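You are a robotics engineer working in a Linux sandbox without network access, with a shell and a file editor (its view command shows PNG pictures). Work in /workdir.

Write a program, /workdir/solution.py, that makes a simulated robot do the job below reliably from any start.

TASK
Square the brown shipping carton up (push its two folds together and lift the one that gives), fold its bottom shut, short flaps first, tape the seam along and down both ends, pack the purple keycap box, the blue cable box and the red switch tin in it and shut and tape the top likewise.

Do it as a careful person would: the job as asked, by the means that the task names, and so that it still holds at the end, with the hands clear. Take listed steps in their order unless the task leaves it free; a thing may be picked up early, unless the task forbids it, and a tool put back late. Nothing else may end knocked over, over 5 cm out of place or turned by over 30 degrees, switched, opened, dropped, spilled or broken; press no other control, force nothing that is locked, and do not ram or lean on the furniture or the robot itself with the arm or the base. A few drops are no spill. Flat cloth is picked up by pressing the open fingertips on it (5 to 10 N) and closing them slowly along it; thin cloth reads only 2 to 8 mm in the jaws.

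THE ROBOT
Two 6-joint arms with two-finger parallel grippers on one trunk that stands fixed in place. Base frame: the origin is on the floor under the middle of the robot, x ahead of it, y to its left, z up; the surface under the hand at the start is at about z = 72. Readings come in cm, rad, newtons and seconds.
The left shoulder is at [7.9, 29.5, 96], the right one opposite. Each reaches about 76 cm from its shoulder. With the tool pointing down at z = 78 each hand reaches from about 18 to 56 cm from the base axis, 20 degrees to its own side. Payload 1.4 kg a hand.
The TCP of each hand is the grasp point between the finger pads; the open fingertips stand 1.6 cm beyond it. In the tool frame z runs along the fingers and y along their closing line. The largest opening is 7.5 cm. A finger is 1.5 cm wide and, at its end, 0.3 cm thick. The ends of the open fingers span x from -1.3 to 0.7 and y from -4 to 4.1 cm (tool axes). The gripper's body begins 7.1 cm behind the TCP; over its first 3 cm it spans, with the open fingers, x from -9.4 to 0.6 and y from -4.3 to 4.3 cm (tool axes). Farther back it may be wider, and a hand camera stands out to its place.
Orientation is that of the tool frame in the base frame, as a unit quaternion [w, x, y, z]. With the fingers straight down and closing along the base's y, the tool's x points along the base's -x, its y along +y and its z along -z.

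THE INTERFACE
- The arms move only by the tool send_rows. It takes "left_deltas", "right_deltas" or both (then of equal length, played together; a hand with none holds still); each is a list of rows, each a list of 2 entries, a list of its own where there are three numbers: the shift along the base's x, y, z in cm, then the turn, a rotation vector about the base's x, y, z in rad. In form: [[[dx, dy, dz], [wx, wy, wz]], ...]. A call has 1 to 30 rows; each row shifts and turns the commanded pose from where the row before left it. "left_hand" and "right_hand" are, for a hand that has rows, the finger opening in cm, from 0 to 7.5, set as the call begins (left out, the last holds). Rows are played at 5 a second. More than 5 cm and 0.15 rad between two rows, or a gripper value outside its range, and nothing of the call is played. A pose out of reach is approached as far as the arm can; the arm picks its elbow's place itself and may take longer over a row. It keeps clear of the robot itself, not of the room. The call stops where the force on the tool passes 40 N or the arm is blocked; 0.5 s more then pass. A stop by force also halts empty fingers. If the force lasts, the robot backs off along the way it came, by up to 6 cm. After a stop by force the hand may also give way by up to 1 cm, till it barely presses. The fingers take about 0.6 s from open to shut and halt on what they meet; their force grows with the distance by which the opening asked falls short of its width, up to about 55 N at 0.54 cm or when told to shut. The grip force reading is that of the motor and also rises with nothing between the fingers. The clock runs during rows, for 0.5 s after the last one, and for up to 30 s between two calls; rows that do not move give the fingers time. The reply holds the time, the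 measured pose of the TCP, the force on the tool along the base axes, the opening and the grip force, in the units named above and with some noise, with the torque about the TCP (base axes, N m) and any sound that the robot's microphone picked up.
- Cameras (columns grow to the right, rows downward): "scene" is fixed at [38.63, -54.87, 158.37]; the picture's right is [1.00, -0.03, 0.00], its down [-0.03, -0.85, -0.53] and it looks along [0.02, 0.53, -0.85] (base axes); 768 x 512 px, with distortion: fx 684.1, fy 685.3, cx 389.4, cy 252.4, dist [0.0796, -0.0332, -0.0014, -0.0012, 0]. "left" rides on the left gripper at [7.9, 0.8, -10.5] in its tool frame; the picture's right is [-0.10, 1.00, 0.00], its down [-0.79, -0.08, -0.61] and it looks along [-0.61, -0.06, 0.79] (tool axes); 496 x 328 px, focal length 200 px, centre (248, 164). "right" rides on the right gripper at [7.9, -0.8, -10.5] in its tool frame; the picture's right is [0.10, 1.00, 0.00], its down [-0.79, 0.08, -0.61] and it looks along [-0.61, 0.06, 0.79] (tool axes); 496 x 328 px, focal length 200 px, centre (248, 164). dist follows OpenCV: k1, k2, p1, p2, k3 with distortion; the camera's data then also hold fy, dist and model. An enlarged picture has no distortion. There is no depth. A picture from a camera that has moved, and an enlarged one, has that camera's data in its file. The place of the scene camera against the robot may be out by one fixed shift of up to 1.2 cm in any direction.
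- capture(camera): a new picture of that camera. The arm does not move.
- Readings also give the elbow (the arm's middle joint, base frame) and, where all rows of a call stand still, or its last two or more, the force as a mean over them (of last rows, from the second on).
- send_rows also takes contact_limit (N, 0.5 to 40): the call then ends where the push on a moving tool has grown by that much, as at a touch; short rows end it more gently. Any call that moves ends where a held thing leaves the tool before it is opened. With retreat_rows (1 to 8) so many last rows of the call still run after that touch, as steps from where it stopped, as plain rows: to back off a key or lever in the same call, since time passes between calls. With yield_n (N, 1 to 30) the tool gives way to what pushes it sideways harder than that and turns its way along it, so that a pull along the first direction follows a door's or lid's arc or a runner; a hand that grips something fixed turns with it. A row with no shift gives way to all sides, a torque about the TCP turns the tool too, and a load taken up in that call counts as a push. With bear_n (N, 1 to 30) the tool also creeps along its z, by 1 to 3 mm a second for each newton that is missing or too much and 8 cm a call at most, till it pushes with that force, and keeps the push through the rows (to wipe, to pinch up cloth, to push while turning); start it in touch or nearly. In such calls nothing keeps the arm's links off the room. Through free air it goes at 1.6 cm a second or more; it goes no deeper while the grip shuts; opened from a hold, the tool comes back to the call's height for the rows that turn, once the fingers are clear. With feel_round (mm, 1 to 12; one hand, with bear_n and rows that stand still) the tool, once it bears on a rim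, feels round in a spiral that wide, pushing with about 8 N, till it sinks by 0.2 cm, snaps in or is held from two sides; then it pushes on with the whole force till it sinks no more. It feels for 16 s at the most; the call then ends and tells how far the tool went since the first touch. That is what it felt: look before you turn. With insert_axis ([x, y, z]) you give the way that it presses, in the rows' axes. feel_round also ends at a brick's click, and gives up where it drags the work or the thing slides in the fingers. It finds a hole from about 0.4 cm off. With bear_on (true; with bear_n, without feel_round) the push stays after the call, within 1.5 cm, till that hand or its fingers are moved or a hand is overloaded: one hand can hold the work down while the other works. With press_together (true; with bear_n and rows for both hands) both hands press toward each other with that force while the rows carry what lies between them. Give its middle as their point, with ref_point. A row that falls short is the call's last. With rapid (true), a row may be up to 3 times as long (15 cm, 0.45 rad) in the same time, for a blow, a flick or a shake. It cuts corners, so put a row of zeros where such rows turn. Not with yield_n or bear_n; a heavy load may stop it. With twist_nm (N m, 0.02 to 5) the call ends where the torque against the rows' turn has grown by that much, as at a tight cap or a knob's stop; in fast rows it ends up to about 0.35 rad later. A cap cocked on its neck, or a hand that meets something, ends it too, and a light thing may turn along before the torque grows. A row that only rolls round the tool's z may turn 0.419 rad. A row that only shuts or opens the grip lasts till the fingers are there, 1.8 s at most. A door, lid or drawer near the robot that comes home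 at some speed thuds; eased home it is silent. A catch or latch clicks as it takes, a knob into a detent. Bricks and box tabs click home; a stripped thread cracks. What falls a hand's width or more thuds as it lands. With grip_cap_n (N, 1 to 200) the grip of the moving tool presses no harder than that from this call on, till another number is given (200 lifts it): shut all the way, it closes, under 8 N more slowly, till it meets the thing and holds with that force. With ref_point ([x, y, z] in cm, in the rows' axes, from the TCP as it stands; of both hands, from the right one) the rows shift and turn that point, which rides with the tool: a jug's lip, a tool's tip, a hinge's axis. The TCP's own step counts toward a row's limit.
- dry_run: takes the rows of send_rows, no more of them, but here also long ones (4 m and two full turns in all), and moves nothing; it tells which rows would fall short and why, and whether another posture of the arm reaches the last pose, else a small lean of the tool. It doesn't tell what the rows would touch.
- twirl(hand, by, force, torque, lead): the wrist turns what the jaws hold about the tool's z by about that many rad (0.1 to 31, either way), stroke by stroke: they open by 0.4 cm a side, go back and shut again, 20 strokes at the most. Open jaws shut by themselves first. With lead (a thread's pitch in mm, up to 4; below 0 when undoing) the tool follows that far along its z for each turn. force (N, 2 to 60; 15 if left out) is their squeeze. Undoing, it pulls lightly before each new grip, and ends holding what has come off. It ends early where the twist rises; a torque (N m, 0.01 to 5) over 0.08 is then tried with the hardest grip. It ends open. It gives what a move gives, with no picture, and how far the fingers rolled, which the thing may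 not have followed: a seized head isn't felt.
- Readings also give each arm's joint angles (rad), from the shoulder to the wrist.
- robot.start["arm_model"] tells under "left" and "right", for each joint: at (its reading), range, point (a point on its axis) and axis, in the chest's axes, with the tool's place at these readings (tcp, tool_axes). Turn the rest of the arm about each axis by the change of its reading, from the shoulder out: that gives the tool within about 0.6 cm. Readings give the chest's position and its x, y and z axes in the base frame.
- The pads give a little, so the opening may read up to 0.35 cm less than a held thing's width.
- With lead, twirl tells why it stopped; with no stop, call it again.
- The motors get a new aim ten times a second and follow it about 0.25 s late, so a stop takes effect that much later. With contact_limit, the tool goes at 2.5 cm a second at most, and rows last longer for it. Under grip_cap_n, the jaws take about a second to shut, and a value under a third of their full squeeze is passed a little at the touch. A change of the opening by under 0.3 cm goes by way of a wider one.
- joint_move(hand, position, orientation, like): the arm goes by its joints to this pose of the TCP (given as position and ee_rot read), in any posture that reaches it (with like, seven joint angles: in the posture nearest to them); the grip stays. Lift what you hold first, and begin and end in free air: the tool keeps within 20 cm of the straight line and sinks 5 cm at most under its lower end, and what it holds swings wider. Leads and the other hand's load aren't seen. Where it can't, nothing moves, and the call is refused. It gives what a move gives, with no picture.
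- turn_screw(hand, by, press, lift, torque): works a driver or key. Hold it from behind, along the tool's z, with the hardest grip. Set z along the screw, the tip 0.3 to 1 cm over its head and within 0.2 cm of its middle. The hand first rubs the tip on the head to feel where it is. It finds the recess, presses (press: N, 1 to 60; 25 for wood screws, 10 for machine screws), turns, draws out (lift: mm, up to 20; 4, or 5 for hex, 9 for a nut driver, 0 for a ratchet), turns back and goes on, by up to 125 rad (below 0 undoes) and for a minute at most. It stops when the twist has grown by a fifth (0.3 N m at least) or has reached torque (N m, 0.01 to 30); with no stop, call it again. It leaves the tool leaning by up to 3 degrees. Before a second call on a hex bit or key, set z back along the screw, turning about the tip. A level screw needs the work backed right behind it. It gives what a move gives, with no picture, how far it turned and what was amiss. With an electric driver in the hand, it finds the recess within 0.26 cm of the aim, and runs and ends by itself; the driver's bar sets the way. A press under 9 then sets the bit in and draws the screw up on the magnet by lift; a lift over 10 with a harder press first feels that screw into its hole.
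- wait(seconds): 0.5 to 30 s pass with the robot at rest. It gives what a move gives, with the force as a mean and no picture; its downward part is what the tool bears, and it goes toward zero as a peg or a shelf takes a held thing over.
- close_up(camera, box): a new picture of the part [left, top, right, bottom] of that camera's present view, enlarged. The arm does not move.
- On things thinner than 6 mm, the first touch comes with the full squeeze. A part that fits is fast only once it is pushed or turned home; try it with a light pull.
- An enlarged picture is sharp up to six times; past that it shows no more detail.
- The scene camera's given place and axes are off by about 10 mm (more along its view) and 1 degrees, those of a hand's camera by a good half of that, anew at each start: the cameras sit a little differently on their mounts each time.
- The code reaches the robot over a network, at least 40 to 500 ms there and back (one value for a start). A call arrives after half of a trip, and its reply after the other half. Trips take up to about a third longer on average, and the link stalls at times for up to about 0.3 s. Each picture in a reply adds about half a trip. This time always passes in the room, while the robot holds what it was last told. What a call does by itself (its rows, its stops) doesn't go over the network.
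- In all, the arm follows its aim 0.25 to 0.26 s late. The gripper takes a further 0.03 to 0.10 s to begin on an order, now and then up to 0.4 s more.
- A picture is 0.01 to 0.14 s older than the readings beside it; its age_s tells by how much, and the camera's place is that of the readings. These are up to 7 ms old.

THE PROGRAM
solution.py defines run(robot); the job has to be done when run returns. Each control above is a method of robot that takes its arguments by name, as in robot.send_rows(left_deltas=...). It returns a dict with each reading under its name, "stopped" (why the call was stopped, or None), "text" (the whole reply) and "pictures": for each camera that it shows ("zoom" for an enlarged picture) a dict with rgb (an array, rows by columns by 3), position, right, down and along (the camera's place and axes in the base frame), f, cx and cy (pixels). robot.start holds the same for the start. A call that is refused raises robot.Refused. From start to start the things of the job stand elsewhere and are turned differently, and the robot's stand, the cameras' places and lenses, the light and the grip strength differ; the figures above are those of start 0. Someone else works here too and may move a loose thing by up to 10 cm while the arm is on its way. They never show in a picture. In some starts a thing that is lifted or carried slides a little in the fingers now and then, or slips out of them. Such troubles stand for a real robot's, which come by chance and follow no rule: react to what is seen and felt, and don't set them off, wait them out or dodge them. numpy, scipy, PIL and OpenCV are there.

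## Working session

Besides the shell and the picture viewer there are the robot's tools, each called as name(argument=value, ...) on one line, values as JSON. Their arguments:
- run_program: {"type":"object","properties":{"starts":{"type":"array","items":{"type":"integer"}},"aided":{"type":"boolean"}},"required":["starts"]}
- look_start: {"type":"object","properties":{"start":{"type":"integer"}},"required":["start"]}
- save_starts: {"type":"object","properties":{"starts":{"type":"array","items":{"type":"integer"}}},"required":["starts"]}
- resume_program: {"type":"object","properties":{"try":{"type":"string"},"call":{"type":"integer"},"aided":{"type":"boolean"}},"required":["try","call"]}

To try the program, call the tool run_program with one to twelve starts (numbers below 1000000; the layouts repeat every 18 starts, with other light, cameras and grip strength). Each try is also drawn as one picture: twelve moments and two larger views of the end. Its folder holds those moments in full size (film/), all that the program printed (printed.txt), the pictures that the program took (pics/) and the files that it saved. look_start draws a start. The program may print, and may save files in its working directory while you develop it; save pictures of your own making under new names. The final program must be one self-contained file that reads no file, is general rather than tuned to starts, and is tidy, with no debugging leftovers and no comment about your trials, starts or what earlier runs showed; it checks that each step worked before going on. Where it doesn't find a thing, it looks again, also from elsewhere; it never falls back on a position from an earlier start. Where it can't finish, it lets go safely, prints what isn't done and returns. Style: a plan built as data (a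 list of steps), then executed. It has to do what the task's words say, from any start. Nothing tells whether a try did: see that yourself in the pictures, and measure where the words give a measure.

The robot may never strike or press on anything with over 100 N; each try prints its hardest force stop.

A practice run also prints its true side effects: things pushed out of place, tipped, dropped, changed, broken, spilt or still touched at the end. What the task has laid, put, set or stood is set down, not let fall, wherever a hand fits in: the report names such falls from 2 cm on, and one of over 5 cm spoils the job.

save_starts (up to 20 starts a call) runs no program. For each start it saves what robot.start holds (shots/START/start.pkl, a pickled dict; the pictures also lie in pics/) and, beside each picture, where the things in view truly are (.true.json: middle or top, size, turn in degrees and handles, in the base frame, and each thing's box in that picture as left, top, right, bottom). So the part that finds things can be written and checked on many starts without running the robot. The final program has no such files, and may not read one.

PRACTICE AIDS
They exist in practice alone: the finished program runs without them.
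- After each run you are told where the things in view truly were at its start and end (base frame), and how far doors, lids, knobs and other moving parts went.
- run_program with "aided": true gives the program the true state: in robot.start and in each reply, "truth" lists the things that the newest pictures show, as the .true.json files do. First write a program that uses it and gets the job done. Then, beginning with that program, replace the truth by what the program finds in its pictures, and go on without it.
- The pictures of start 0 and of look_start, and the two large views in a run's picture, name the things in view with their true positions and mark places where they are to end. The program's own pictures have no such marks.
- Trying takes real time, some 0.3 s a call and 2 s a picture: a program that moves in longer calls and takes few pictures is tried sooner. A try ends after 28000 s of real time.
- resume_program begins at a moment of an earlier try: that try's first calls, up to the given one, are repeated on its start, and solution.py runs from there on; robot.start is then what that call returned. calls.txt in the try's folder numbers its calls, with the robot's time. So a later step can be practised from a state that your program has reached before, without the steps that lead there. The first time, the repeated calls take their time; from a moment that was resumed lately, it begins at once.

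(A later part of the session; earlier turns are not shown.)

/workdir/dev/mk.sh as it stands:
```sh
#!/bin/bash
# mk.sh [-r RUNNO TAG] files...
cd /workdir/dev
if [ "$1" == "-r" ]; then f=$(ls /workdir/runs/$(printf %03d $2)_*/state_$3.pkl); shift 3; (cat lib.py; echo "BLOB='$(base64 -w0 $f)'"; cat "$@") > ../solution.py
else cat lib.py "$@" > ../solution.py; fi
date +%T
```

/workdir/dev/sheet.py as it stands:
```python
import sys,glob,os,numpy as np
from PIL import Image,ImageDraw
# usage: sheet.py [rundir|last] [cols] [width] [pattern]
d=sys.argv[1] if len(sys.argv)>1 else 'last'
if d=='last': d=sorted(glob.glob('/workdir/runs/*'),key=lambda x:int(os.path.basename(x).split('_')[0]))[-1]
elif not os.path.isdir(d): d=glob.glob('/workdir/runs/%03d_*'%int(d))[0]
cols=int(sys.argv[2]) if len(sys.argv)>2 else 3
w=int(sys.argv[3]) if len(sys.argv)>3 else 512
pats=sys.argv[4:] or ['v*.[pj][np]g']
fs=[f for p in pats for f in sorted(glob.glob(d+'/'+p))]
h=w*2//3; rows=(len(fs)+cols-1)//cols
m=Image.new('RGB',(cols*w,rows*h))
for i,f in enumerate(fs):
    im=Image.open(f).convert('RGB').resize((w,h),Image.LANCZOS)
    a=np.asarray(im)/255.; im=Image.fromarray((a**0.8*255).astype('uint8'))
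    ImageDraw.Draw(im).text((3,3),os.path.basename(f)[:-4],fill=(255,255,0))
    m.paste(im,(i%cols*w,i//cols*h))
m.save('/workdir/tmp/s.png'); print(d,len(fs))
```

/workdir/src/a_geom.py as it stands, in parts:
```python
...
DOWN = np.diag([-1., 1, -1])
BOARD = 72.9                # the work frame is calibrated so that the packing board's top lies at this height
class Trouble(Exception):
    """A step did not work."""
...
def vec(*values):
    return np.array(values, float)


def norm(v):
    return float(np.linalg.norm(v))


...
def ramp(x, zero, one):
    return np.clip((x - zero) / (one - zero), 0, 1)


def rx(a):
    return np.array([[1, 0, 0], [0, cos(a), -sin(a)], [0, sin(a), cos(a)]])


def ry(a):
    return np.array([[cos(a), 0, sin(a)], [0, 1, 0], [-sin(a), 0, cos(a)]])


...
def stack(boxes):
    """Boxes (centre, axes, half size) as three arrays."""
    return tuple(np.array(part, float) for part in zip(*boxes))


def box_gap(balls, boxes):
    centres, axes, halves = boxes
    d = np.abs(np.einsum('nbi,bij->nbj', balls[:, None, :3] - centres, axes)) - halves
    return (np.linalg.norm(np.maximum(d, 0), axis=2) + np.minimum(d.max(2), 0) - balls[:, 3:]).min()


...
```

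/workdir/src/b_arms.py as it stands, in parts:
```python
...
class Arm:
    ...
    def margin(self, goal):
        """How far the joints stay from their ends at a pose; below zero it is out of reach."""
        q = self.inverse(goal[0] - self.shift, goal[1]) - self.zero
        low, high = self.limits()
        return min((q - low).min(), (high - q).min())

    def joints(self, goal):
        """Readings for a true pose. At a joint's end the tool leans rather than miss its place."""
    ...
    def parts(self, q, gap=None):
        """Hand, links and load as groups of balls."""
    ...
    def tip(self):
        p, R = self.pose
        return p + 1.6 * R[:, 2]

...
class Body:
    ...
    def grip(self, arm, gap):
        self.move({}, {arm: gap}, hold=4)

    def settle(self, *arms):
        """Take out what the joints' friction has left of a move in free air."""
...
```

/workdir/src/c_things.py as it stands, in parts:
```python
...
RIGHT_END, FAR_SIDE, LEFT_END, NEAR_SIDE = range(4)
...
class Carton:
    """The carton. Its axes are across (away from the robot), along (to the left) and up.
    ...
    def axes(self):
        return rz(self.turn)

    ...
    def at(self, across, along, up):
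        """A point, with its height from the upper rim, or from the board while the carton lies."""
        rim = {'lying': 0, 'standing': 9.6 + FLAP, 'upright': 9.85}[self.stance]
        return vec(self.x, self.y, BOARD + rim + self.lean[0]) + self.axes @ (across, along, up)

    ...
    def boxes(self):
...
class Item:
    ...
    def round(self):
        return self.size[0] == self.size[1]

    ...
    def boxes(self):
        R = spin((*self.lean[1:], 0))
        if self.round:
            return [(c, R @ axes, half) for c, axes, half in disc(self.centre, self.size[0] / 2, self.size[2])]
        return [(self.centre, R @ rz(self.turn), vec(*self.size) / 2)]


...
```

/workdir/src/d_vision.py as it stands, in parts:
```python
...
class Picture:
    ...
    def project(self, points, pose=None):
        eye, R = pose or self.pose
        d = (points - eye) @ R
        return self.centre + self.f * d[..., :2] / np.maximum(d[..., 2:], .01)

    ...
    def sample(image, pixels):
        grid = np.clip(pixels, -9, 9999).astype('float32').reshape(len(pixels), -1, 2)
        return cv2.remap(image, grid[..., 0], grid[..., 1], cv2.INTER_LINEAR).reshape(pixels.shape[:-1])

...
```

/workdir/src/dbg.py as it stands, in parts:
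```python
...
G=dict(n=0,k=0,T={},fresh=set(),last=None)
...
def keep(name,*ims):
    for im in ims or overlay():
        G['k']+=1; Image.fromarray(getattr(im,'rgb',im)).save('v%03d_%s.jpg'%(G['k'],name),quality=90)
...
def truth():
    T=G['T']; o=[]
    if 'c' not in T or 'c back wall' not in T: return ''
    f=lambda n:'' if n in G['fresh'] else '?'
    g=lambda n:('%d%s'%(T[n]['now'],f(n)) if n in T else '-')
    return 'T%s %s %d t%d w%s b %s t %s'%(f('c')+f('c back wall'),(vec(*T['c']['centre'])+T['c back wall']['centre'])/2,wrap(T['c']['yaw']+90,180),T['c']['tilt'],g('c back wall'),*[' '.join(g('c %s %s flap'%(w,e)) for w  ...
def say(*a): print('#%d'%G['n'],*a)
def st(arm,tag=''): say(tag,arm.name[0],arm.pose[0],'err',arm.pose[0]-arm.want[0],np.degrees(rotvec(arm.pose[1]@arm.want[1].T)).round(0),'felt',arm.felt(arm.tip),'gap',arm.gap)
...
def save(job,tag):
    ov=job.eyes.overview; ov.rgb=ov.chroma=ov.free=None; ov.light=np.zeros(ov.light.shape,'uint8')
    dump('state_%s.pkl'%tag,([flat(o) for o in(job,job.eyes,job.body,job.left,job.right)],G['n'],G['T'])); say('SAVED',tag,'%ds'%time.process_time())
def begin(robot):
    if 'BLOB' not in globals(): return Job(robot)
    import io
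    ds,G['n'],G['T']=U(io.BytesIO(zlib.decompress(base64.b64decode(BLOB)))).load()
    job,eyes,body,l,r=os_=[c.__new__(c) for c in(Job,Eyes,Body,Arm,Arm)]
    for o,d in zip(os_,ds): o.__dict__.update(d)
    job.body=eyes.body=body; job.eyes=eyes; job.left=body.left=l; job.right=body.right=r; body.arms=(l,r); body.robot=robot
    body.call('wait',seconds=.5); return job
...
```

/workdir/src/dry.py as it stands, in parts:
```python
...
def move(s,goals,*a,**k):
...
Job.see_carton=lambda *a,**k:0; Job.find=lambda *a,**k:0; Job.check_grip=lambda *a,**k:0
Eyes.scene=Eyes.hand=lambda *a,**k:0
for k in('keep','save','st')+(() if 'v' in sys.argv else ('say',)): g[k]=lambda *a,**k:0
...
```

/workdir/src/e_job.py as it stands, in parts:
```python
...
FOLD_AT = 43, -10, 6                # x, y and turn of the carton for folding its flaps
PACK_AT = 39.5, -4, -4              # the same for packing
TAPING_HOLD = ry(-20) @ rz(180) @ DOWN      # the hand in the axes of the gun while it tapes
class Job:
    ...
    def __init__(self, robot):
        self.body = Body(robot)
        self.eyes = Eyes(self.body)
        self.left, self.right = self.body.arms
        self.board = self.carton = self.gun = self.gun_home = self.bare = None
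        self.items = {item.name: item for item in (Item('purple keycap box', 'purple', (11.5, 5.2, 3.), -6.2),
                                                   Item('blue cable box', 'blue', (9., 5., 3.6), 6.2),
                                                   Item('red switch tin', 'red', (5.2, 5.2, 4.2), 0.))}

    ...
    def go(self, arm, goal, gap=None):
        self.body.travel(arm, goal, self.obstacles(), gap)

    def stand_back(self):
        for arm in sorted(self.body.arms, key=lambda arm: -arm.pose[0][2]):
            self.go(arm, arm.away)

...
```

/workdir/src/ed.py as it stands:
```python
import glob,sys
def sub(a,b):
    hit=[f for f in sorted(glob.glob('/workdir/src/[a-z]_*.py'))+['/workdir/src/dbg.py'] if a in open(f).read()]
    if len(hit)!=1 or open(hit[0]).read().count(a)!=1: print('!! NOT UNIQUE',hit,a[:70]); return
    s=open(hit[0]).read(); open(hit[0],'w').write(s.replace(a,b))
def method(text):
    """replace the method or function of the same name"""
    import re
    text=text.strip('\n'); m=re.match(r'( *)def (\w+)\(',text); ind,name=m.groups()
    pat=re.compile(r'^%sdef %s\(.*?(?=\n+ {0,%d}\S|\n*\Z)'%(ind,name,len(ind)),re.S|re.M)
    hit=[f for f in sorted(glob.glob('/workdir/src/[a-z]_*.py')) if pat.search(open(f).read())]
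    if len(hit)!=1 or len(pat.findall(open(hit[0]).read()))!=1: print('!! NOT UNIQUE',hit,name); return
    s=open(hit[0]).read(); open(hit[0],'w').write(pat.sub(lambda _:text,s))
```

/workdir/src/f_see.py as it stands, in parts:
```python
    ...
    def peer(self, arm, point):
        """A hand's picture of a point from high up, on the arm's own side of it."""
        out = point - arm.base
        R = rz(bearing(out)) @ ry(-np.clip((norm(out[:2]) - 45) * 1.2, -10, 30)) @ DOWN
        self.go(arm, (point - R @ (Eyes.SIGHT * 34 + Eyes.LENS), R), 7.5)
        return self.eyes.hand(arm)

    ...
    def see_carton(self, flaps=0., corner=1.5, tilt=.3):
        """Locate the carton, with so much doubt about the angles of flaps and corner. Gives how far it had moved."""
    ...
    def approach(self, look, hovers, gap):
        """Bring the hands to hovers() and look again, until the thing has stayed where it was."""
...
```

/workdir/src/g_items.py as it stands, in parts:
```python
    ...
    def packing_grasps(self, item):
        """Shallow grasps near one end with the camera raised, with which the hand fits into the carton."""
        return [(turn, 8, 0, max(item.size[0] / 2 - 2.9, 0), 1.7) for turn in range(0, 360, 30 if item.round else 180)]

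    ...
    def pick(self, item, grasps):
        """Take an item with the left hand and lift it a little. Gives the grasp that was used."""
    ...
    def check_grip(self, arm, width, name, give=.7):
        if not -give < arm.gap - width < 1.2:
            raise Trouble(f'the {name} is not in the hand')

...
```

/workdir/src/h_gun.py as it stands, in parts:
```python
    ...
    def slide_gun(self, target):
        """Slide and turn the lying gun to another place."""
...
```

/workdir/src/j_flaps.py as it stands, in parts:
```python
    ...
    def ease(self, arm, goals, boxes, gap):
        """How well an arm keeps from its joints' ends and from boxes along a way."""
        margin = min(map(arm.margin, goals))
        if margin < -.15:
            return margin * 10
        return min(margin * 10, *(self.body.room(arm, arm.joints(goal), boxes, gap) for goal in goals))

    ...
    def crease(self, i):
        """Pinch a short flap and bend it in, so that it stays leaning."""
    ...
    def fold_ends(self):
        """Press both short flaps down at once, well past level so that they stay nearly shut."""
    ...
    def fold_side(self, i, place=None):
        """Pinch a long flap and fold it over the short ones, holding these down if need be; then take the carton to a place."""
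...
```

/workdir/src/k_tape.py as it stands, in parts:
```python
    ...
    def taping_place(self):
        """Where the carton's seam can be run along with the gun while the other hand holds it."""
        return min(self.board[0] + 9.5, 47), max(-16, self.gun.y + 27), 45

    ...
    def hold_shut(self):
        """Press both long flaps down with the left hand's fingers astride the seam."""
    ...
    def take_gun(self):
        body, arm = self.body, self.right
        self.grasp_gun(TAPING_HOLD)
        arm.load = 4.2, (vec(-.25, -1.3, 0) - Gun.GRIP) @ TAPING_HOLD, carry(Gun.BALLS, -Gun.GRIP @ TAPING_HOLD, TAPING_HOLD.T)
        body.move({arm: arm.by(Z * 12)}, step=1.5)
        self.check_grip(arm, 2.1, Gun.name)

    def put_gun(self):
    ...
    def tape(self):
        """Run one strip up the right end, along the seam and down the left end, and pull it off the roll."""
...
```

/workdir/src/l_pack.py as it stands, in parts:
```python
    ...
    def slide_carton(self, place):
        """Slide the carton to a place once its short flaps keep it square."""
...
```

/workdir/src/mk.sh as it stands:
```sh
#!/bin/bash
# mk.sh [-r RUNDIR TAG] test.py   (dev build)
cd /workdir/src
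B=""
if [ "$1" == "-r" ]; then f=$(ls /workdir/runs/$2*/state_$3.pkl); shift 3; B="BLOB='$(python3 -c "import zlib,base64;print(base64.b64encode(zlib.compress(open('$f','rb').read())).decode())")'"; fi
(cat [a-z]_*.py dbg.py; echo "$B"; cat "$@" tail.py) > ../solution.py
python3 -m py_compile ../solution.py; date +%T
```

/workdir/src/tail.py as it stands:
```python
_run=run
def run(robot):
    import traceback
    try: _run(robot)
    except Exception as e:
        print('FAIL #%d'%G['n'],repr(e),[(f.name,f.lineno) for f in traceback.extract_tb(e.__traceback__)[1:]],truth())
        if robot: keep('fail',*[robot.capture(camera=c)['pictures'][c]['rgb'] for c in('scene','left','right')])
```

resume_program(try="runs/048_start0", call=297, aided=true)

```text
start 0: the program ran to its end; ended at 738 s after 34 calls; force stops 0; side effects: none; picture: runs/050_start0/film.png
truly, at the start (base frame, cm): brown shipping carton middle [34.6, -6.6, 73.1], turned -4.0 degrees; purple keycap box middle [26.4, 23.6, 74.4], turned -135.0 degrees; brown shipping carton inside top [34.2, -10.8, 80.7], turned -4.0 degrees; blue cable box middle [37.0, 18.3, 74.7], turned -94.0 degrees; red switch tin middle [52.0, 24.0, 75.0], turned 99.0 degrees; brown shipping carton left wall middle [31.6, -6.4, 73.7], turned to 2.0 degrees (shut 90.0, open 0.0); brown shipping carton left bottom flap middle [30.9, -14.6, 73.7], turned to 0.0 degrees (shut 90.0, open 0.0); brown shipping carton left top flap middle [32.2, 1.8, 73.7], turned to 0.0 degrees (shut 90.0, open 0.0); brown shipping carton front bottom flap middle [33.9, -15.2, 73.1], turned to 0.0 degrees (shut 90.0, open 0.0); packing board middle [36.2, -11.7, 72.4], turned -90.0 degrees; brown shipping carton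 front top flap middle [35.2, 2.0, 73.1], turned to 0.0 degrees (shut 90.0, open 0.0); brown shipping carton back wall middle [49.5, -7.8, 74.0], turned to 178.0 degrees (shut 90.0, open 0.0); brown shipping carton back bottom flap middle [48.8, -16.4, 74.0], turned to 0.0 degrees (shut 90.0, open 0.0); brown shipping carton back top flap middle [50.2, 0.8, 74.0], turned to 0.0 degrees (shut 90.0, open 0.0); red tape gun middle [34.7, -40.5, 75.8], turned 5.0 degrees; folded purple t-shirt middle [29.5, 59.9, 75.1], turned -89.0 degrees
truly, at the end (base frame, cm): brown shipping carton middle [47.9, -4.3, 77.9], turned -94.0 degrees; purple keycap box middle [26.4, 23.6, 74.4], turned -135.0 degrees; brown shipping carton inside top [40.3, -3.9, 73.7], turned -94.0 degrees; blue cable box middle [52.2, 36.5, 73.8], turned -89.0 degrees; red switch tin middle [52.0, 24.0, 75.0], turned 99.0 degrees; brown shipping carton left wall middle [40.9, 6.8, 77.9], turned to 90.2 degrees (shut 90.0, open 0.0); brown shipping carton right wall middle [39.6, -14.5, 77.9], turned to 90.2 degrees (shut 90.0, open 0.0); brown shipping carton right top flap middle [39.6, -14.5, 86.1], turned to 0.0 degrees (shut 90.0, open 0.0); brown shipping carton left top flap middle [40.9, 6.9, 86.1], turned to -0.6 degrees (shut 90.0, open 0.0); brown shipping carton left bottom flap middle [40.7, 3.0, 73.5], turned to 89.8 degrees (shut 90.0, open 0.0); brown shipping carton right bottom flap middle [39.9, -10.7, 73.5], turned to 89.8 degrees (shut 90.0, open 0.0); packing board middle [36.2, -11.7, 72.4], turned -90.0 degrees; brown shipping carton back wall middle [32.6, -3.3, 77.9], turned to 89.8 degrees (shut 90.0, open 0.0); brown shipping carton back bottom flap middle [36.4, -3.6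, 73.1], turned to 90.0 degrees (shut 90.0, open 0.0); brown shipping carton front bottom flap middle [44.1, -4.1, 73.1], turned to 90.1 degrees (shut 90.0, open 0.0); brown shipping carton back top flap middle [32.7, -3.3, 86.5], turned to 1.0 degrees (shut 90.0, open 0.0)
truly, parts that move: brown shipping carton left wall turns from 90 (shut) to 0 (open) degrees: 2 at the start, 2 to 90.2 on the way, 90.2 at the end; brown shipping carton left bottom flap turns from 90 (shut) to 0 (open) degrees: 0 at the start, 0 to 90 on the way, 89.8 at the end; brown shipping carton left top flap turns from 90 (shut) to 0 (open) degrees: 0 at the start, -0.6 to 0 on the way, -0.6 at the end; brown shipping carton front bottom flap turns from 90 (shut) to 0 (open) degrees: 0 at the start, 0 to 90.2 on the way, 90.1 at the end; brown shipping carton front top flap turns from 90 (shut) to 0 (open) degrees: 0 at the start, -0.6 to 0 on the way, -0.5 at the end; brown shipping carton back wall turns from 90 (shut) to 0 (open) degrees: 178 at the start, 89.8 to 178 on the way, 89.8 at the end; brown shipping carton back bottom flap turns from 90 (shut) to 0 (open) degrees: 0 at the start, 0 to 90.3 on the way, 90 at the end; brown shipping carton back top flap turns from 90 (shut) to 0 (open) degrees: 0 at the start, 0 to 1 on the way, 1 at the end
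#303 see [ 45.5 -16.5  85.4] 44 w89 [90. 87. 90. 91.] 0.85 183 T [ 45.8 -15.9  85.3] 45 t90 w89 b 90 90 90 90 t 0 1? 0 0
#310 see [43.8 -8.3 85.2] 0 w90 [90. 86. 90. 90.] 0.90 148 T [44.1 -7.9 85.3] 1 t90 w89 b 89 90 89 90 t 0 1? 0 0
#315 see [43.7 -8.4 85.2] 0 w90 [90. 86. 90. 87.] 0.92 154 T [44.1 -7.9 85.3] 1 t90 w89 b 89 90 89 90 t 0 1? 0 0
#319 (10.8, 14) T [44.3 -8.2 85.3] 1 t90 w89 b 89 90 89 90 t  [ 0.5 21.6  0.5] [  0.4 -14.3  -1.4] [ 0.7 14.2 -0.8]
#320 (15.5, 14) T [44.2 -8.2 89.8] 1 t90 w89 b 89 90 89 90 t  [ 0.3 21.7  0. ] [ -1.  -13.2  -0.9] [-0.2 13.7 -0.3]
#321 (15.5, 14, 0, 60) T [44.8 -8.1 89.2] 4 t152 w89 b 89 90 89 90 t [-1.  21.4 -0.8] [  1.3 -11.5   1.9] [-0.4 13.4 -0.1]
#323 (15.5, 14, 0, 120) T [45.3 -8.1 88.6] 0 t150 w89 b 89 90 89 90 t [-0.1 21.8  0.4] [  0.9 -14.8  -1.2] [-0.  13.   0.9]
#325 (15.5, 14, 0, 180) T [44.4 -8.2 87.2] 1 t93 w89 b 89 90 89 90 t  [ 0.  21.8 -1. ] [ -0.9 -11.    3.3] [ 0.1 13.2  0.8]
#327 (6.3, 14, 0, 180) T [40.  -3.6 78.5] -3 t90 w89 b 89 90 89 90 t [-0.5 21.7 -1.6] [ -0.7 -11.2   3.6] [ 2.8 16.3 -3.7]
#328 (7, 0, 4, 180) T [40.2 -3.8 77.9] -4 t90 w89 b 89 90 89 90 t [-0.4 29.8 -0.6] [-1.2  3.4  2.7] [-0.4 -1.6  2.4]
#331 see [39.8 -4.4 78. ] -4 w90 [-1. -1. -1.  2.] 0.92 268 T [40.2 -3.8 77.9] -4 t90 w89 b 89 90 89 90 t 0 1 0 0?
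#331 SAVED o 1s
```

```bash
cd /workdir; python3 dev/sheet.py last 3 500 'v*roll*' 'v01[3-9]*' '*fail*'
```

```text
/workdir/runs/050_start0 6
```

View /workdir/tmp/s.png

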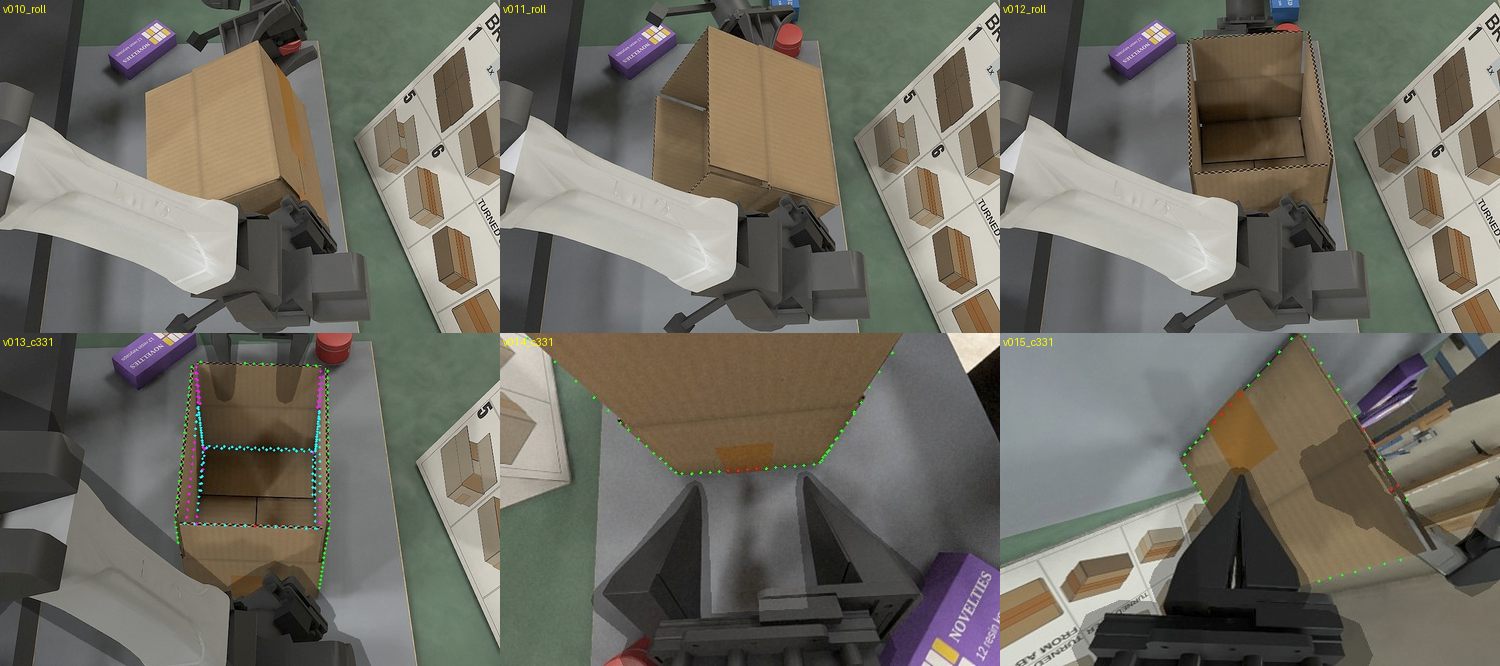

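```bash
cd /workdir/src; cat > t3.py <<'EOF'
def run(robot):
    job=begin(robot); a=job.left; c=job.carton=Carton(*PACK_AT,'upright',90); B=stack(c.boxes()); np.set_printoptions(precision=2)
    for s,z in((-5.9,76.6),(5.9,76.8),(0,77)):
      res=[]
      for u in np.arange(-5,-2,.25):
       for pitch in (-8,-4,0,4,8,12):
        for side in (0,4,8,12) if s else (0,):
            g=tip(c.at(u,s,z-82.75),c.axes@rx(side*np.sign(s))@ry(pitch)@DOWN)
            d=[box_gap(p,B) for p in a.parts(a.joints(g),6)[:7]]
            res.append((round(min(d),2),u,pitch,side,round(a.margin(g),2),np.array(d)))
      res.sort(key=lambda r:-r[0]); print(s)
      for r in res[:4]+[r for r in res if r[1]>-3.6][:4]+[r for r in res if r[3]==4][:1]: print('  ',*r)
    for x,y in((39.5,-4),(39.5,0),(42,-2),(43,-8),(38,-8)):
        c=Carton(x,y,-4,'upright',90)
        print(x,y,[[round(float(a.margin(tip(c.at(u,s,z-82.75),c.axes@rx(side)@ry(2)@DOWN))),2) for u,z in((-3.5,77),(-3,86),(-2.5,93.5))] for s,side in((-5.9,-8),(-3,0),(5.9,8),(3,0))])
EOF
./mk.sh -r 050 o t3.py; python3 dry.py
```

```text
04:02:43
-5.9
   0.26 -5.0 12 12 0.27 [1.85 1.31 0.83 0.27 0.87 1.96 0.26]
   0.26 -4.75 12 12 0.23 [2.1  1.06 0.83 0.27 0.62 1.71 0.26]
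   0.26 -4.5 8 12 0.41 [2.16 1.22 0.93 0.43 0.93 2.52 0.26]
   0.26 -4.5 12 12 0.2 [2.12 0.81 0.83 0.27 0.37 1.46 0.26]
   0.11 -2.75 -8 8 0.7 [2.38 1.62 0.63 0.13 1.38 3.52 0.11]
   0.11 -2.75 -8 12 0.81 [2.16 1.62 1.08 0.73 1.88 4.41 0.11]
   0.08 -2.75 0 8 0.43 [2.45 0.45 0.65 0.12 0.45 2.85 0.08]
   0.07 -3.5 4 12 0.48 [2.19 0.69 1.02 0.58 0.54 2.65 0.07]
   -0.05 -3.75 12 4 -0.19 [ 2.41  0.41  0.48 -0.05 -0.04  1.61  0.26]
5.9
   0.42 -4.5 8 12 0.21 [0.93 0.43 2.33 1.22 0.93 2.56 0.42]
   0.3 -4.25 8 12 0.2 [0.93 0.43 2.36 0.97 0.68 2.31 0.3 ]
   0.29 -4.75 8 12 0.22 [0.93 0.43 2.08 1.47 1.18 2.8  0.29]
   0.27 -5.0 12 12 0.12 [0.83 0.27 1.85 1.31 0.87 1.98 0.46]
   0.2 -3.5 4 12 0.28 [1.02 0.58 2.39 0.69 0.54 2.69 0.2 ]
   0.12 -2.75 0 8 0.44 [0.65 0.12 2.65 0.45 0.45 2.85 0.16]
   0.11 -2.75 -8 8 0.64 [0.63 0.13 2.58 1.62 1.38 3.52 0.11]
   0.11 -2.75 -8 12 0.56 [1.08 0.73 2.36 1.62 1.88 4.42 0.11]
   -0.31 -5.0 0 4 0.59 [ 0.22 -0.31  1.8   1.8   0.69  2.58  0.02]
0
   0.87 -5.0 12 0 0.19 [1.85 1.31 1.85 1.31 0.87 2.05 0.99]
   0.84 -4.5 8 0 0.29 [2.33 1.22 2.33 1.22 0.93 2.67 0.84]
   0.69 -4.75 8 0 0.3 [2.08 1.47 2.08 1.47 1.18 2.91 0.69]
   0.68 -4.25 8 0 0.28 [2.58 0.97 2.58 0.97 0.68 2.43 0.8 ]
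   0.54 -3.5 4 0 0.37 [3.24 0.69 3.24 0.69 0.54 2.73 0.61]
   0.36 -2.75 0 0 0.45 [3.27 0.45 3.27 0.45 0.45 2.85 0.36]
   0.29 -3.25 4 0 0.36 [3.24 0.44 3.24 0.44 0.29 2.48 0.5 ]
   0.2 -3.0 0 0 0.46 [3.27 0.7  3.27 0.7  0.7  3.1  0.2 ]
39.5 -4 [[0.41, -0.08, -0.19], [0.31, -0.19, -0.27], [0.41, 0.11, -0.38], [0.51, 0.2, -0.3]]
39.5 0 [[0.58, 0.27, -0.2], [0.46, 0.15, -0.29], [0.51, 0.22, -0.11], [0.6, 0.3, -0.02]]
42 -2 [[0.36, -0.19, -0.19], [0.28, -0.19, -0.27], [0.39, 0.08, -0.36], [0.48, 0.16, -0.3]]
43 -8 [[-0.19, -0.19, -0.19], [-0.19, -0.19, -0.23], [-0.06, -0.21, -0.34], [0.08, -0.19, -0.26]]
38 -8 [[0.06, -0.19, -0.19], [-0.19, -0.19, -0.25], [0.33, -0.0, -0.37], [0.43, 0.11, -0.29]]
```

```bash
cd /workdir/src; cat >> l_pack.py <<'EOF'
    # ---- packing

    def way_in(self, item, depth):
        """The left hand's poses from above the flaps down to an item's place, each as clear of the card as can be."""
        arm, carton, boxes = self.left, self.carton, stack(self.carton.boxes()[0::3] + self.carton.boxes()[1::3])
        lowest = max(BOARD + 3.85, BOARD + 2 + item.size[2] - depth) - carton.at(0, 0, 0)[2]

        def pose(up, across, pitch):
            low = ramp(up, lowest + 10, lowest + 3)
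            return tip(carton.at(across, item.slot * (.5 + low / 2), up),
                       carton.axes @ rx(12 * np.sign(item.slot) * low) @ ry(pitch) @ DOWN)
        way, last = [], vec(-3.5, 4)
        for up in np.linspace(lowest, 12.5, 10):
            last = max(last + np.mgrid[-1:1.1:1 / 3, -9:4:3].reshape(2, -1).T,
                       key=lambda option: min(self.ease(arm, [pose(up, *option)], boxes, 6), 1.6) - norm((option - last) / (30, 150)))
            way.append(pose(up, *last))
            G['o'] = G.get('o', '') + ' %s%.1f' % (last, self.ease(arm, way[-1:], boxes, 6))
        say(G.pop('o'))
        return way[::-1]

    def packed(self, item, picture):
        """Whether a picture from above shows an item's colour through the carton's mouth."""
        points = np.array([self.carton.at(a, b, item.size[2] - 9.1) for a in np.arange(-7, 7.1, .5) for b in np.arange(-10, 10.1, .5)])
        area = picture.sample(picture.tones[item.tone] * picture.free, picture.project(points)).sum() / 4
        say(item.tone, area)
        return area > 5

    def pack(self, name):
        """Take an item and set it down in its place in the carton."""
        item, arm, body = self.items[name], self.left, self.body
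        self.go(self.right, self.right.away)
        depth = self.pick(item, self.packing_grasps(item))[4]
        self.approach(self.see_carton, lambda: {arm: self.way_in(item, depth)[0]}, None)
        way = self.way_in(item, depth)
        self.check_grip(arm, item.size[1], item.name)
        body.move({arm: way[0]})
        body.settle(arm)
        for part in way[1:4], way[4:8], way[8:]:
            body.move({arm: part}, step=1.2)
            st(arm, truth()[:35])
        say(G['T'][name]['centre'])
        arm.load = None
        body.grip(arm, item.size[1] + .9)
        body.move({arm: way[::-1]}, step=2)
        item.x, item.y = self.carton.at(0, item.slot, 0)[:2]
        picture = self.peer(arm, self.carton.centre)
        keep('in', picture); say(G['T'][name], truth())
        if not self.packed(item, picture):
            raise Trouble(f'the {name} is not in the carton')

EOF
cat > /tmp/e.py <<'EOF'
from ed import *
sub("(turn, 8, 0, max(item.size[0] / 2 - 2.9, 0), 1.7)","(turn, 4, 0, max(item.size[0] / 2 - 2.6, 0), 1.7)")
sub("PACK_AT = 39.5, -4, -4 ","PACK_AT = 38.5, -1, -4 ")
sub("3.), -6.2)","3.), -6.)"); sub("3.6), 6.2)","3.6), 6.)")
EOF
PYTHONPATH=. python3 /tmp/e.py
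cat > t2.py <<'EOF'
def run(robot):
    job=begin(robot); job.slide_carton(PACK_AT)
    for n,s in zip(job.items,(-6,6,0)): job.items[n].slot=s; job.pack(n)
    save(job,'p')
EOF
sed -i "s/^Eyes.scene=/Job.packed=lambda *a:1; Eyes.scene=/" dry.py
./mk.sh -r 050 o t2.py; python3 dry.py v | grep -v "err\|centre" | cut -c1-260
```

```text
04:03:04
#331  [-3.5  4. ]0.2 [-3.2  1. ]0.7 [-3.5  1. ]1.0 [-3.2 -5. ]1.7 [-3.2 -5. ]1.7 [-3.2 -5. ]1.6 [-2.8 -5. ]1.6 [-2.8 -8. ]1.9 [ -2.8 -11. ]1.8 [ -2.8 -14. ]1.6
#331  [-3.5  4. ]0.2 [-3.2  1. ]0.7 [-3.5  1. ]1.0 [-3.2 -5. ]1.7 [-3.2 -5. ]1.7 [-3.2 -5. ]1.6 [-2.8 -5. ]1.6 [-2.8 -8. ]1.9 [ -2.8 -11. ]1.8 [ -2.8 -14. ]1.6
#331 [26.4, 23.6, 74.4]
#331  [-3.2 -5. ]0.0 [-3.2 -5. ]0.8 [-3.2 -5. ]1.0 [-3.2 -5. ]1.7 [-3.2 -5. ]1.7 [-3.2 -5. ]1.7 [-3.2 -5. ]1.6 [-3.2 -5. ]1.6 [-3.2 -5. ]1.9 [-3.2 -8. ]1.8
#331  [-3.2 -5. ]0.0 [-3.2 -5. ]0.8 [-3.2 -5. ]1.0 [-3.2 -5. ]1.7 [-3.2 -5. ]1.7 [-3.2 -5. ]1.7 [-3.2 -5. ]1.6 [-3.2 -5. ]1.6 [-3.2 -5. ]1.9 [-3.2 -8. ]1.8
#331 [52.2, 36.5, 73.8]
#331  [-3.8  4. ]0.6 [-3.2 -5. ]1.6 [-3.2 -5. ]1.6 [-3.2 -5. ]1.6 [-2.8 -5. ]1.9 [-2.8 -5. ]1.8 [-2.8 -5. ]1.8 [-2.8 -5. ]1.8 [-2.8 -8. ]1.9 [ -2.8 -11. ]1.7
#331  [-3.8  4. ]0.6 [-3.2 -5. ]1.6 [-3.2 -5. ]1.6 [-3.2 -5. ]1.6 [-2.8 -5. ]1.9 [-2.8 -5. ]1.8 [-2.8 -5. ]1.8 [-2.8 -5. ]1.8 [-2.8 -8. ]1.9 [ -2.8 -11. ]1.7
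#331 [52.0, 24.0, 75.0]
```

resume_program(try="runs/050_start0", call=331, aided=true)

```text
start 0: the program ran to its end; ended at 882 s after 77 calls; force stops 0; side effects: none; picture: runs/051_start0/film.png
truly, at the start (base frame, cm): brown shipping carton middle [34.6, -6.6, 73.1], turned -4.0 degrees; purple keycap box middle [26.4, 23.6, 74.4], turned -135.0 degrees; brown shipping carton inside top [34.2, -10.8, 80.7], turned -4.0 degrees; blue cable box middle [37.0, 18.3, 74.7], turned -94.0 degrees; red switch tin middle [52.0, 24.0, 75.0], turned 99.0 degrees; brown shipping carton left wall middle [31.6, -6.4, 73.7], turned to 2.0 degrees (shut 90.0, open 0.0); brown shipping carton left bottom flap middle [30.9, -14.6, 73.7], turned to 0.0 degrees (shut 90.0, open 0.0); brown shipping carton left top flap middle [32.2, 1.8, 73.7], turned to 0.0 degrees (shut 90.0, open 0.0); brown shipping carton front bottom flap middle [33.9, -15.2, 73.1], turned to 0.0 degrees (shut 90.0, open 0.0); packing board middle [36.2, -11.7, 72.4], turned -90.0 degrees; brown shipping carton front top flap middle [35.2, 2.0, 73.1], turned to 0.0 degrees (shut 90.0, open 0.0); brown shipping carton back wall middle [49.5, -7.8, 74.0], turned to 178.0 degrees (shut 90.0, open 0.0); brown shipping carton back bottom flap middle [48.8, -16.4, 74.0], turned to 0.0 degrees (shut 90.0, open 0.0); brown shipping carton back top flap middle [50.2, 0.8, 74.0], turned to 0.0 degrees (shut 90.0, open 0.0); red tape gun middle [34.7, -40.5, 75.8], turned 5.0 degrees; folded purple t-shirt middle [29.5, 59.9, 75.1], turned -89.0 degrees
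truly, at the end (base frame, cm): brown shipping carton middle [47.0, -1.5, 77.9], turned -93.0 degrees; purple keycap box middle [38.3, -7.5, 75.1], turned -3.0 degrees; brown shipping carton inside top [39.3, -1.2, 73.7], turned -93.0 degrees; blue cable box middle [37.9, 5.3, 75.4], turned 178.0 degrees; red switch tin middle [35.2, -1.1, 75.3], turned 64.0 degrees; brown shipping carton back top flap middle [31.6, -0.8, 86.5], turned to -0.1 degrees (shut 90.0, open 0.0); brown shipping carton left top flap middle [39.8, 9.6, 86.1], turned to -0.6 degrees (shut 90.0, open 0.0); brown shipping carton front top flap middle [47.0, -1.5, 86.5], turned to -0.5 degrees (shut 90.0, open 0.0); brown shipping carton right top flap middle [38.9, -11.8, 86.1], turned to 0.0 degrees (shut 90.0, open 0.0); brown shipping carton back wall middle [31.6, -0.8, 77.9], turned to 89.8 degrees (shut 90.0, open 0.0); brown shipping carton left wall middle [39.8, 9.5, 77.9], turned to 90.2 degrees (shut 90.0, open 0.0); brown shipping carton right wall middle [38.8, -11.8, 77.9], turned to 90.2 degrees (shut 90.0, open 0.0); brown shipping carton back bottom flap middle [35.5, -0.9, 73.1], turned to 90.0 degrees (shut 90.0, open 0.0); brown shipping carton left bottom flap middle [39.6, 5.7, 73.5], turned to 89.8 degrees (shut 90.0, open 0.0); brown shipping carton front bottom flap middle [43.2, -1.3, 73.1], turned to 90.1 degrees (shut 90.0, open 0.0); brown shipping carton right bottom flap middle [39.0, -8.0, 73.5], turned to 89.8 degrees (shut 90.0, open 0.0)
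truly, parts that move: brown shipping carton left wall turns from 90 (shut) to 0 (open) degrees: 2 at the start, 2 to 90.2 on the way, 90.2 at the end; brown shipping carton left bottom flap turns from 90 (shut) to 0 (open) degrees: 0 at the start, 0 to 90 on the way, 89.8 at the end; brown shipping carton left top flap turns from 90 (shut) to 0 (open) degrees: 0 at the start, -0.6 to 0 on the way, -0.6 at the end; brown shipping carton front bottom flap turns from 90 (shut) to 0 (open) degrees: 0 at the start, 0 to 90.2 on the way, 90.1 at the end; brown shipping carton front top flap turns from 90 (shut) to 0 (open) degrees: 0 at the start, -0.6 to 0 on the way, -0.5 at the end; brown shipping carton back wall turns from 90 (shut) to 0 (open) degrees: 178 at the start, 89.8 to 178 on the way, 89.8 at the end; brown shipping carton back bottom flap turns from 90 (shut) to 0 (open) degrees: 0 at the start, 0 to 90.3 on the way, 90 at the end; brown shipping carton back top flap turns from 90 (shut) to 0 (open) degrees: 0 at the start, -0.1 to 1.3 on the way, -0.1 at the end
 [ 0.  0. -0.] felt [1.  0.8 2.3] gap 4.93
#362 T [39.3 -1.1 77.9] -3 t90 w89 b 89  l [35.1 -7.1 78.5] err [-0.4 -0.2  0.2] [-1.  0.  0.] felt [0.5 1.7 3.5] gap 4.93
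#362 [38.4, -7.4, 76.7]
#366 {'name': 'purple keycap box', 'centre': [38.3, -7.5, 75.1], 'size': [11.5, 5.2, 3.0], 'yaw': -3.0, 'tilt': 0, 'foot_top_z': [73.6, 76.6]} T [39.4 -1.1 77.9] -3 t90 w89 b 89 90 89 90 t 0 0 0 0
#366 purple 49.378098
#375  [-4.5  1. ]0.1 [-3.8 -2. ]0.8 [-3.8 -2. ]1.0 [-3.2 -5. ]1.7 [-3.2 -5. ]1.7 [-3.2 -5. ]1.7 [-3.2 -5. ]1.6 [-3.2 -5. ]1.7 [-3.2 -5. ]1.8 [-3.2 -8. ]1.6
#378 see [39.1 -1.5 77.7] -3 w90 [-1. -0. -1. -0.] 0.95 326 T [39.4 -1.1 77.9] -3 t90 w89 b 89 90 89 90 t 0 0 0 0
#378  [-4.2 -2. ]0.2 [-4.2 -2. ]0.7 [-3.8 -2. ]0.9 [-3.2 -5. ]1.7 [-3.2 -5. ]1.7 [-3.2 -5. ]1.7 [-3.2 -5. ]1.7 [-3.2 -5. ]1.8 [-3.2 -5. ]1.8 [-3.2 -8. ]1.6
#381 T [39.4 -1.1 77.9] -3 t90 w89 b 89  l [35.8  1.6 90.7] err [-0.2 -0.1  0.2] [ 0.  0. -1.] felt [0.9 0.8 0.4] gap 4.82
#382 T [39.4 -1.1 77.9] -3 t90 w89 b 89  l [35.7  3.8 82.7] err [ 0.2 -0.1  0.3] [ 1. -0. -0.] felt [ 0.4  0.7 -1.4] gap 4.82
#383 T [39.4 -1.1 77.9] -3 t90 w89 b 89  l [35.2  4.5 78.6] err [0.  0.1 0.3] [ 1. -0. -0.] felt [ 0.2  0.4 -2.3] gap 4.82
#383 [37.8, 5.1, 77.0]
#387 {'name': 'blue cable box', 'centre': [37.9, 5.3, 75.4], 'size': [9.0, 5.0, 3.6], 'yaw': 178.0, 'tilt': 0, 'foot_top_z': [73.6, 77.2]} T [39.3 -1.1 77.9] -3 t90 w89 b 89 90 89 90 t 0 0 0 0
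#387 blue 21.532265
#396  [-3.8  4. ]0.9 [-3.2 -5. ]1.6 [-3.2 -5. ]1.6 [-2.8 -5. ]1.9 [-2.8 -5. ]1.9 [-2.8 -5. ]1.9 [-2.8 -5. ]1.9 [-2.8 -5. ]1.8 [-2.8 -8. ]1.7 [ -3.2 -11. ]1.6
#399 see [39.2 -1.5 77.6] -3 w90 [-1. -0. -1. -0.] 0.93 288 T [39.3 -1.1 77.9] -3 t90 w89 b 89 90 89 90 t 0 0 0 0
#399  [-3.8  4. ]0.9 [-3.2 -5. ]1.6 [-3.2 -5. ]1.6 [-3.2 -5. ]1.6 [-3.2 -5. ]1.6 [-3.2 -5. ]1.6 [-3.2 -5. ]1.6 [-3.2 -5. ]1.6 [-3.2 -8. ]1.8 [ -3.2 -11. ]1.6
#402 T [39.3 -1.1 77.9] -3 t90 w89 b 89  l [35.9 -1.5 91.2] err [ 0.1 -0.2  0.5] [-0. -1. -1.] felt [ 0.9  0.6 -0.4] gap 4.97
#403 T [39.3 -1.1 77.9] -3 t90 w89 b 89  l [35.9 -1.6 83. ] err [ 0.  -0.3  0.1] [-0. -0. -1.] felt [ 0.9  0.6 -0.6] gap 4.97
#404 T [39.3 -1.1 77.9] -3 t90 w89 b 89  l [35.7 -1.5 79.2] err [ 0.2 -0.2  0.2] [-0. -1. -0.] felt [0.6 0.7 2.1] gap 4.97
#404 [35.3, -1.4, 76.7]
#408 {'name': 'red switch tin', 'centre': [35.2, -1.1, 75.3], 'size': [5.2, 5.2, 4.2], 'yaw': 64.0, 'tilt': 0, 'foot_top_z': [73.2, 77.4]} T [39.3 -1.1 77.9] -3 t90 w89 b 89 90 89 90 t 0 0 0 0
#408 red 16.415342
#408 SAVED p 4s
```

```bash
cd /workdir; python3 dev/sheet.py last 3 500 'v*_in*' '*fail*'; grep -v "see\|\]1.6" $(ls -d runs/* | tail -1)/printed.txt | cut -c1-200 | head -12
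```

```text
/workdir/runs/051_start0 3
#360 T [39.3 -1.1 77.9] -3 t90 w89 b 89  l [35.8 -4.5 90.5] err [-0.3 -0.2  0. ] [-0. -0. -0.] felt [0.8 1.  3.2] gap 4.93
#361 T [39.3 -1.1 77.9] -3 t90 w89 b 89  l [35.  -6.6 82.6] err [-0.4 -0.   0.2] [ 0.  0. -0.] felt [1.  0.8 2.3] gap 4.93
#362 T [39.3 -1.1 77.9] -3 t90 w89 b 89  l [35.1 -7.1 78.5] err [-0.4 -0.2  0.2] [-1.  0.  0.] felt [0.5 1.7 3.5] gap 4.93
#362 [38.4, -7.4, 76.7]
#366 {'name': 'purple keycap box', 'centre': [38.3, -7.5, 75.1], 'size': [11.5, 5.2, 3.0], 'yaw': -3.0, 'tilt': 0, 'foot_top_z': [73.6, 76.6]} T [39.4 -1.1 77.9] -3 t90 w89 b 89 90 89 90 t 0 0 0 0
#366 purple 49.378098
#381 T [39.4 -1.1 77.9] -3 t90 w89 b 89  l [35.8  1.6 90.7] err [-0.2 -0.1  0.2] [ 0.  0. -1.] felt [0.9 0.8 0.4] gap 4.82
#382 T [39.4 -1.1 77.9] -3 t90 w89 b 89  l [35.7  3.8 82.7] err [ 0.2 -0.1  0.3] [ 1. -0. -0.] felt [ 0.4  0.7 -1.4] gap 4.82
#383 T [39.4 -1.1 77.9] -3 t90 w89 b 89  l [35.2  4.5 78.6] err [0.  0.1 0.3] [ 1. -0. -0.] felt [ 0.2  0.4 -2.3] gap 4.82
#383 [37.8, 5.1, 77.0]
#387 {'name': 'blue cable box', 'centre': [37.9, 5.3, 75.4], 'size': [9.0, 5.0, 3.6], 'yaw': 178.0, 'tilt': 0, 'foot_top_z': [73.6, 77.2]} T [39.3 -1.1 77.9] -3 t90 w89 b 89 90 89 90 t 0 0 0 0
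#387 blue 21.532265
```

View /workdir/tmp/s.png

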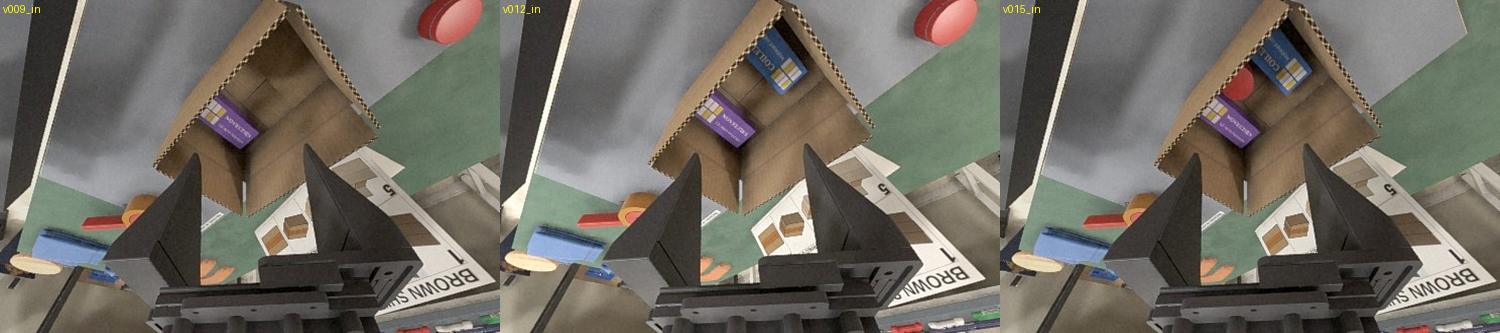

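```bash
cd /workdir/src
cat > /tmp/e.py <<'EOF'
from ed import *
sub('''            G['o'] = G.get('o', '') + ' %s%.1f' % (last, self.ease(arm, way[-1:], boxes, 6))
        say(G.pop('o'))
''','')
sub("max(BOARD + 3.85, BOARD + 2 + item.size[2] - depth)","max(BOARD + 3.5, BOARD + 1.6 + item.size[2] - depth)")
sub('''        for part in way[1:4], way[4:8], way[8:]:
            body.move({arm: part}, step=1.2)
            st(arm, truth()[:35])
        say(G['T'][name]['centre'])
''','''        body.move({arm: way}, step=1.2)
        st(arm, G['T'].get(name, {}).get('centre'))
''')
sub("keep('in', picture); say(G['T'][name], truth())","keep('in', picture)")
EOF
PYTHONPATH=. python3 /tmp/e.py
cat > t2.py <<'EOF'
def run(robot):
    job=begin(robot)
    job.slide_carton(FOLD_AT); save(job,'q')
    job.crease(LEFT_END); job.crease(RIGHT_END); save(job,'r')
    job.fold_ends(); save(job,'s')
    job.fold_side(FAR_SIDE); save(job,'t'); job.fold_side(NEAR_SIDE,job.taping_place()); save(job,'u')
    job.take_gun(); job.hold_shut(); save(job,'v'); job.tape(); save(job,'w'); job.put_gun(); job.slide_gun(job.gun_home); job.stand_back(); job.see_carton(); save(job,'x')
EOF
./mk.sh -r 051 p t2.py; python3 dry.py; python3 dry.py v | grep crease
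```

```text
04:11:39
('fold_side', 1493) pair 3.4
('fold_side', 1497) left margin -0.09 [-0.47, 1.01, 2.21, -1.63, -0.89, 1.4]
('fold_side', 1509) left margin -0.11 [-0.96, 0.71, 2.57, -1.64, 0.13, -0.74] chest -1.4
FAIL #408 Trouble('the roller did not get over the edge') [('run', 1786), ('tape', 1588)] T?? [39.3 -1.1 77.9] -3 t90 w89? b 89? 90? 89? 90? t 0? 0? 0? 0?
#408 crease right [-20, -2] 1.549671911575965
#408 crease right [-20, 0] 0.8014859430779597
```

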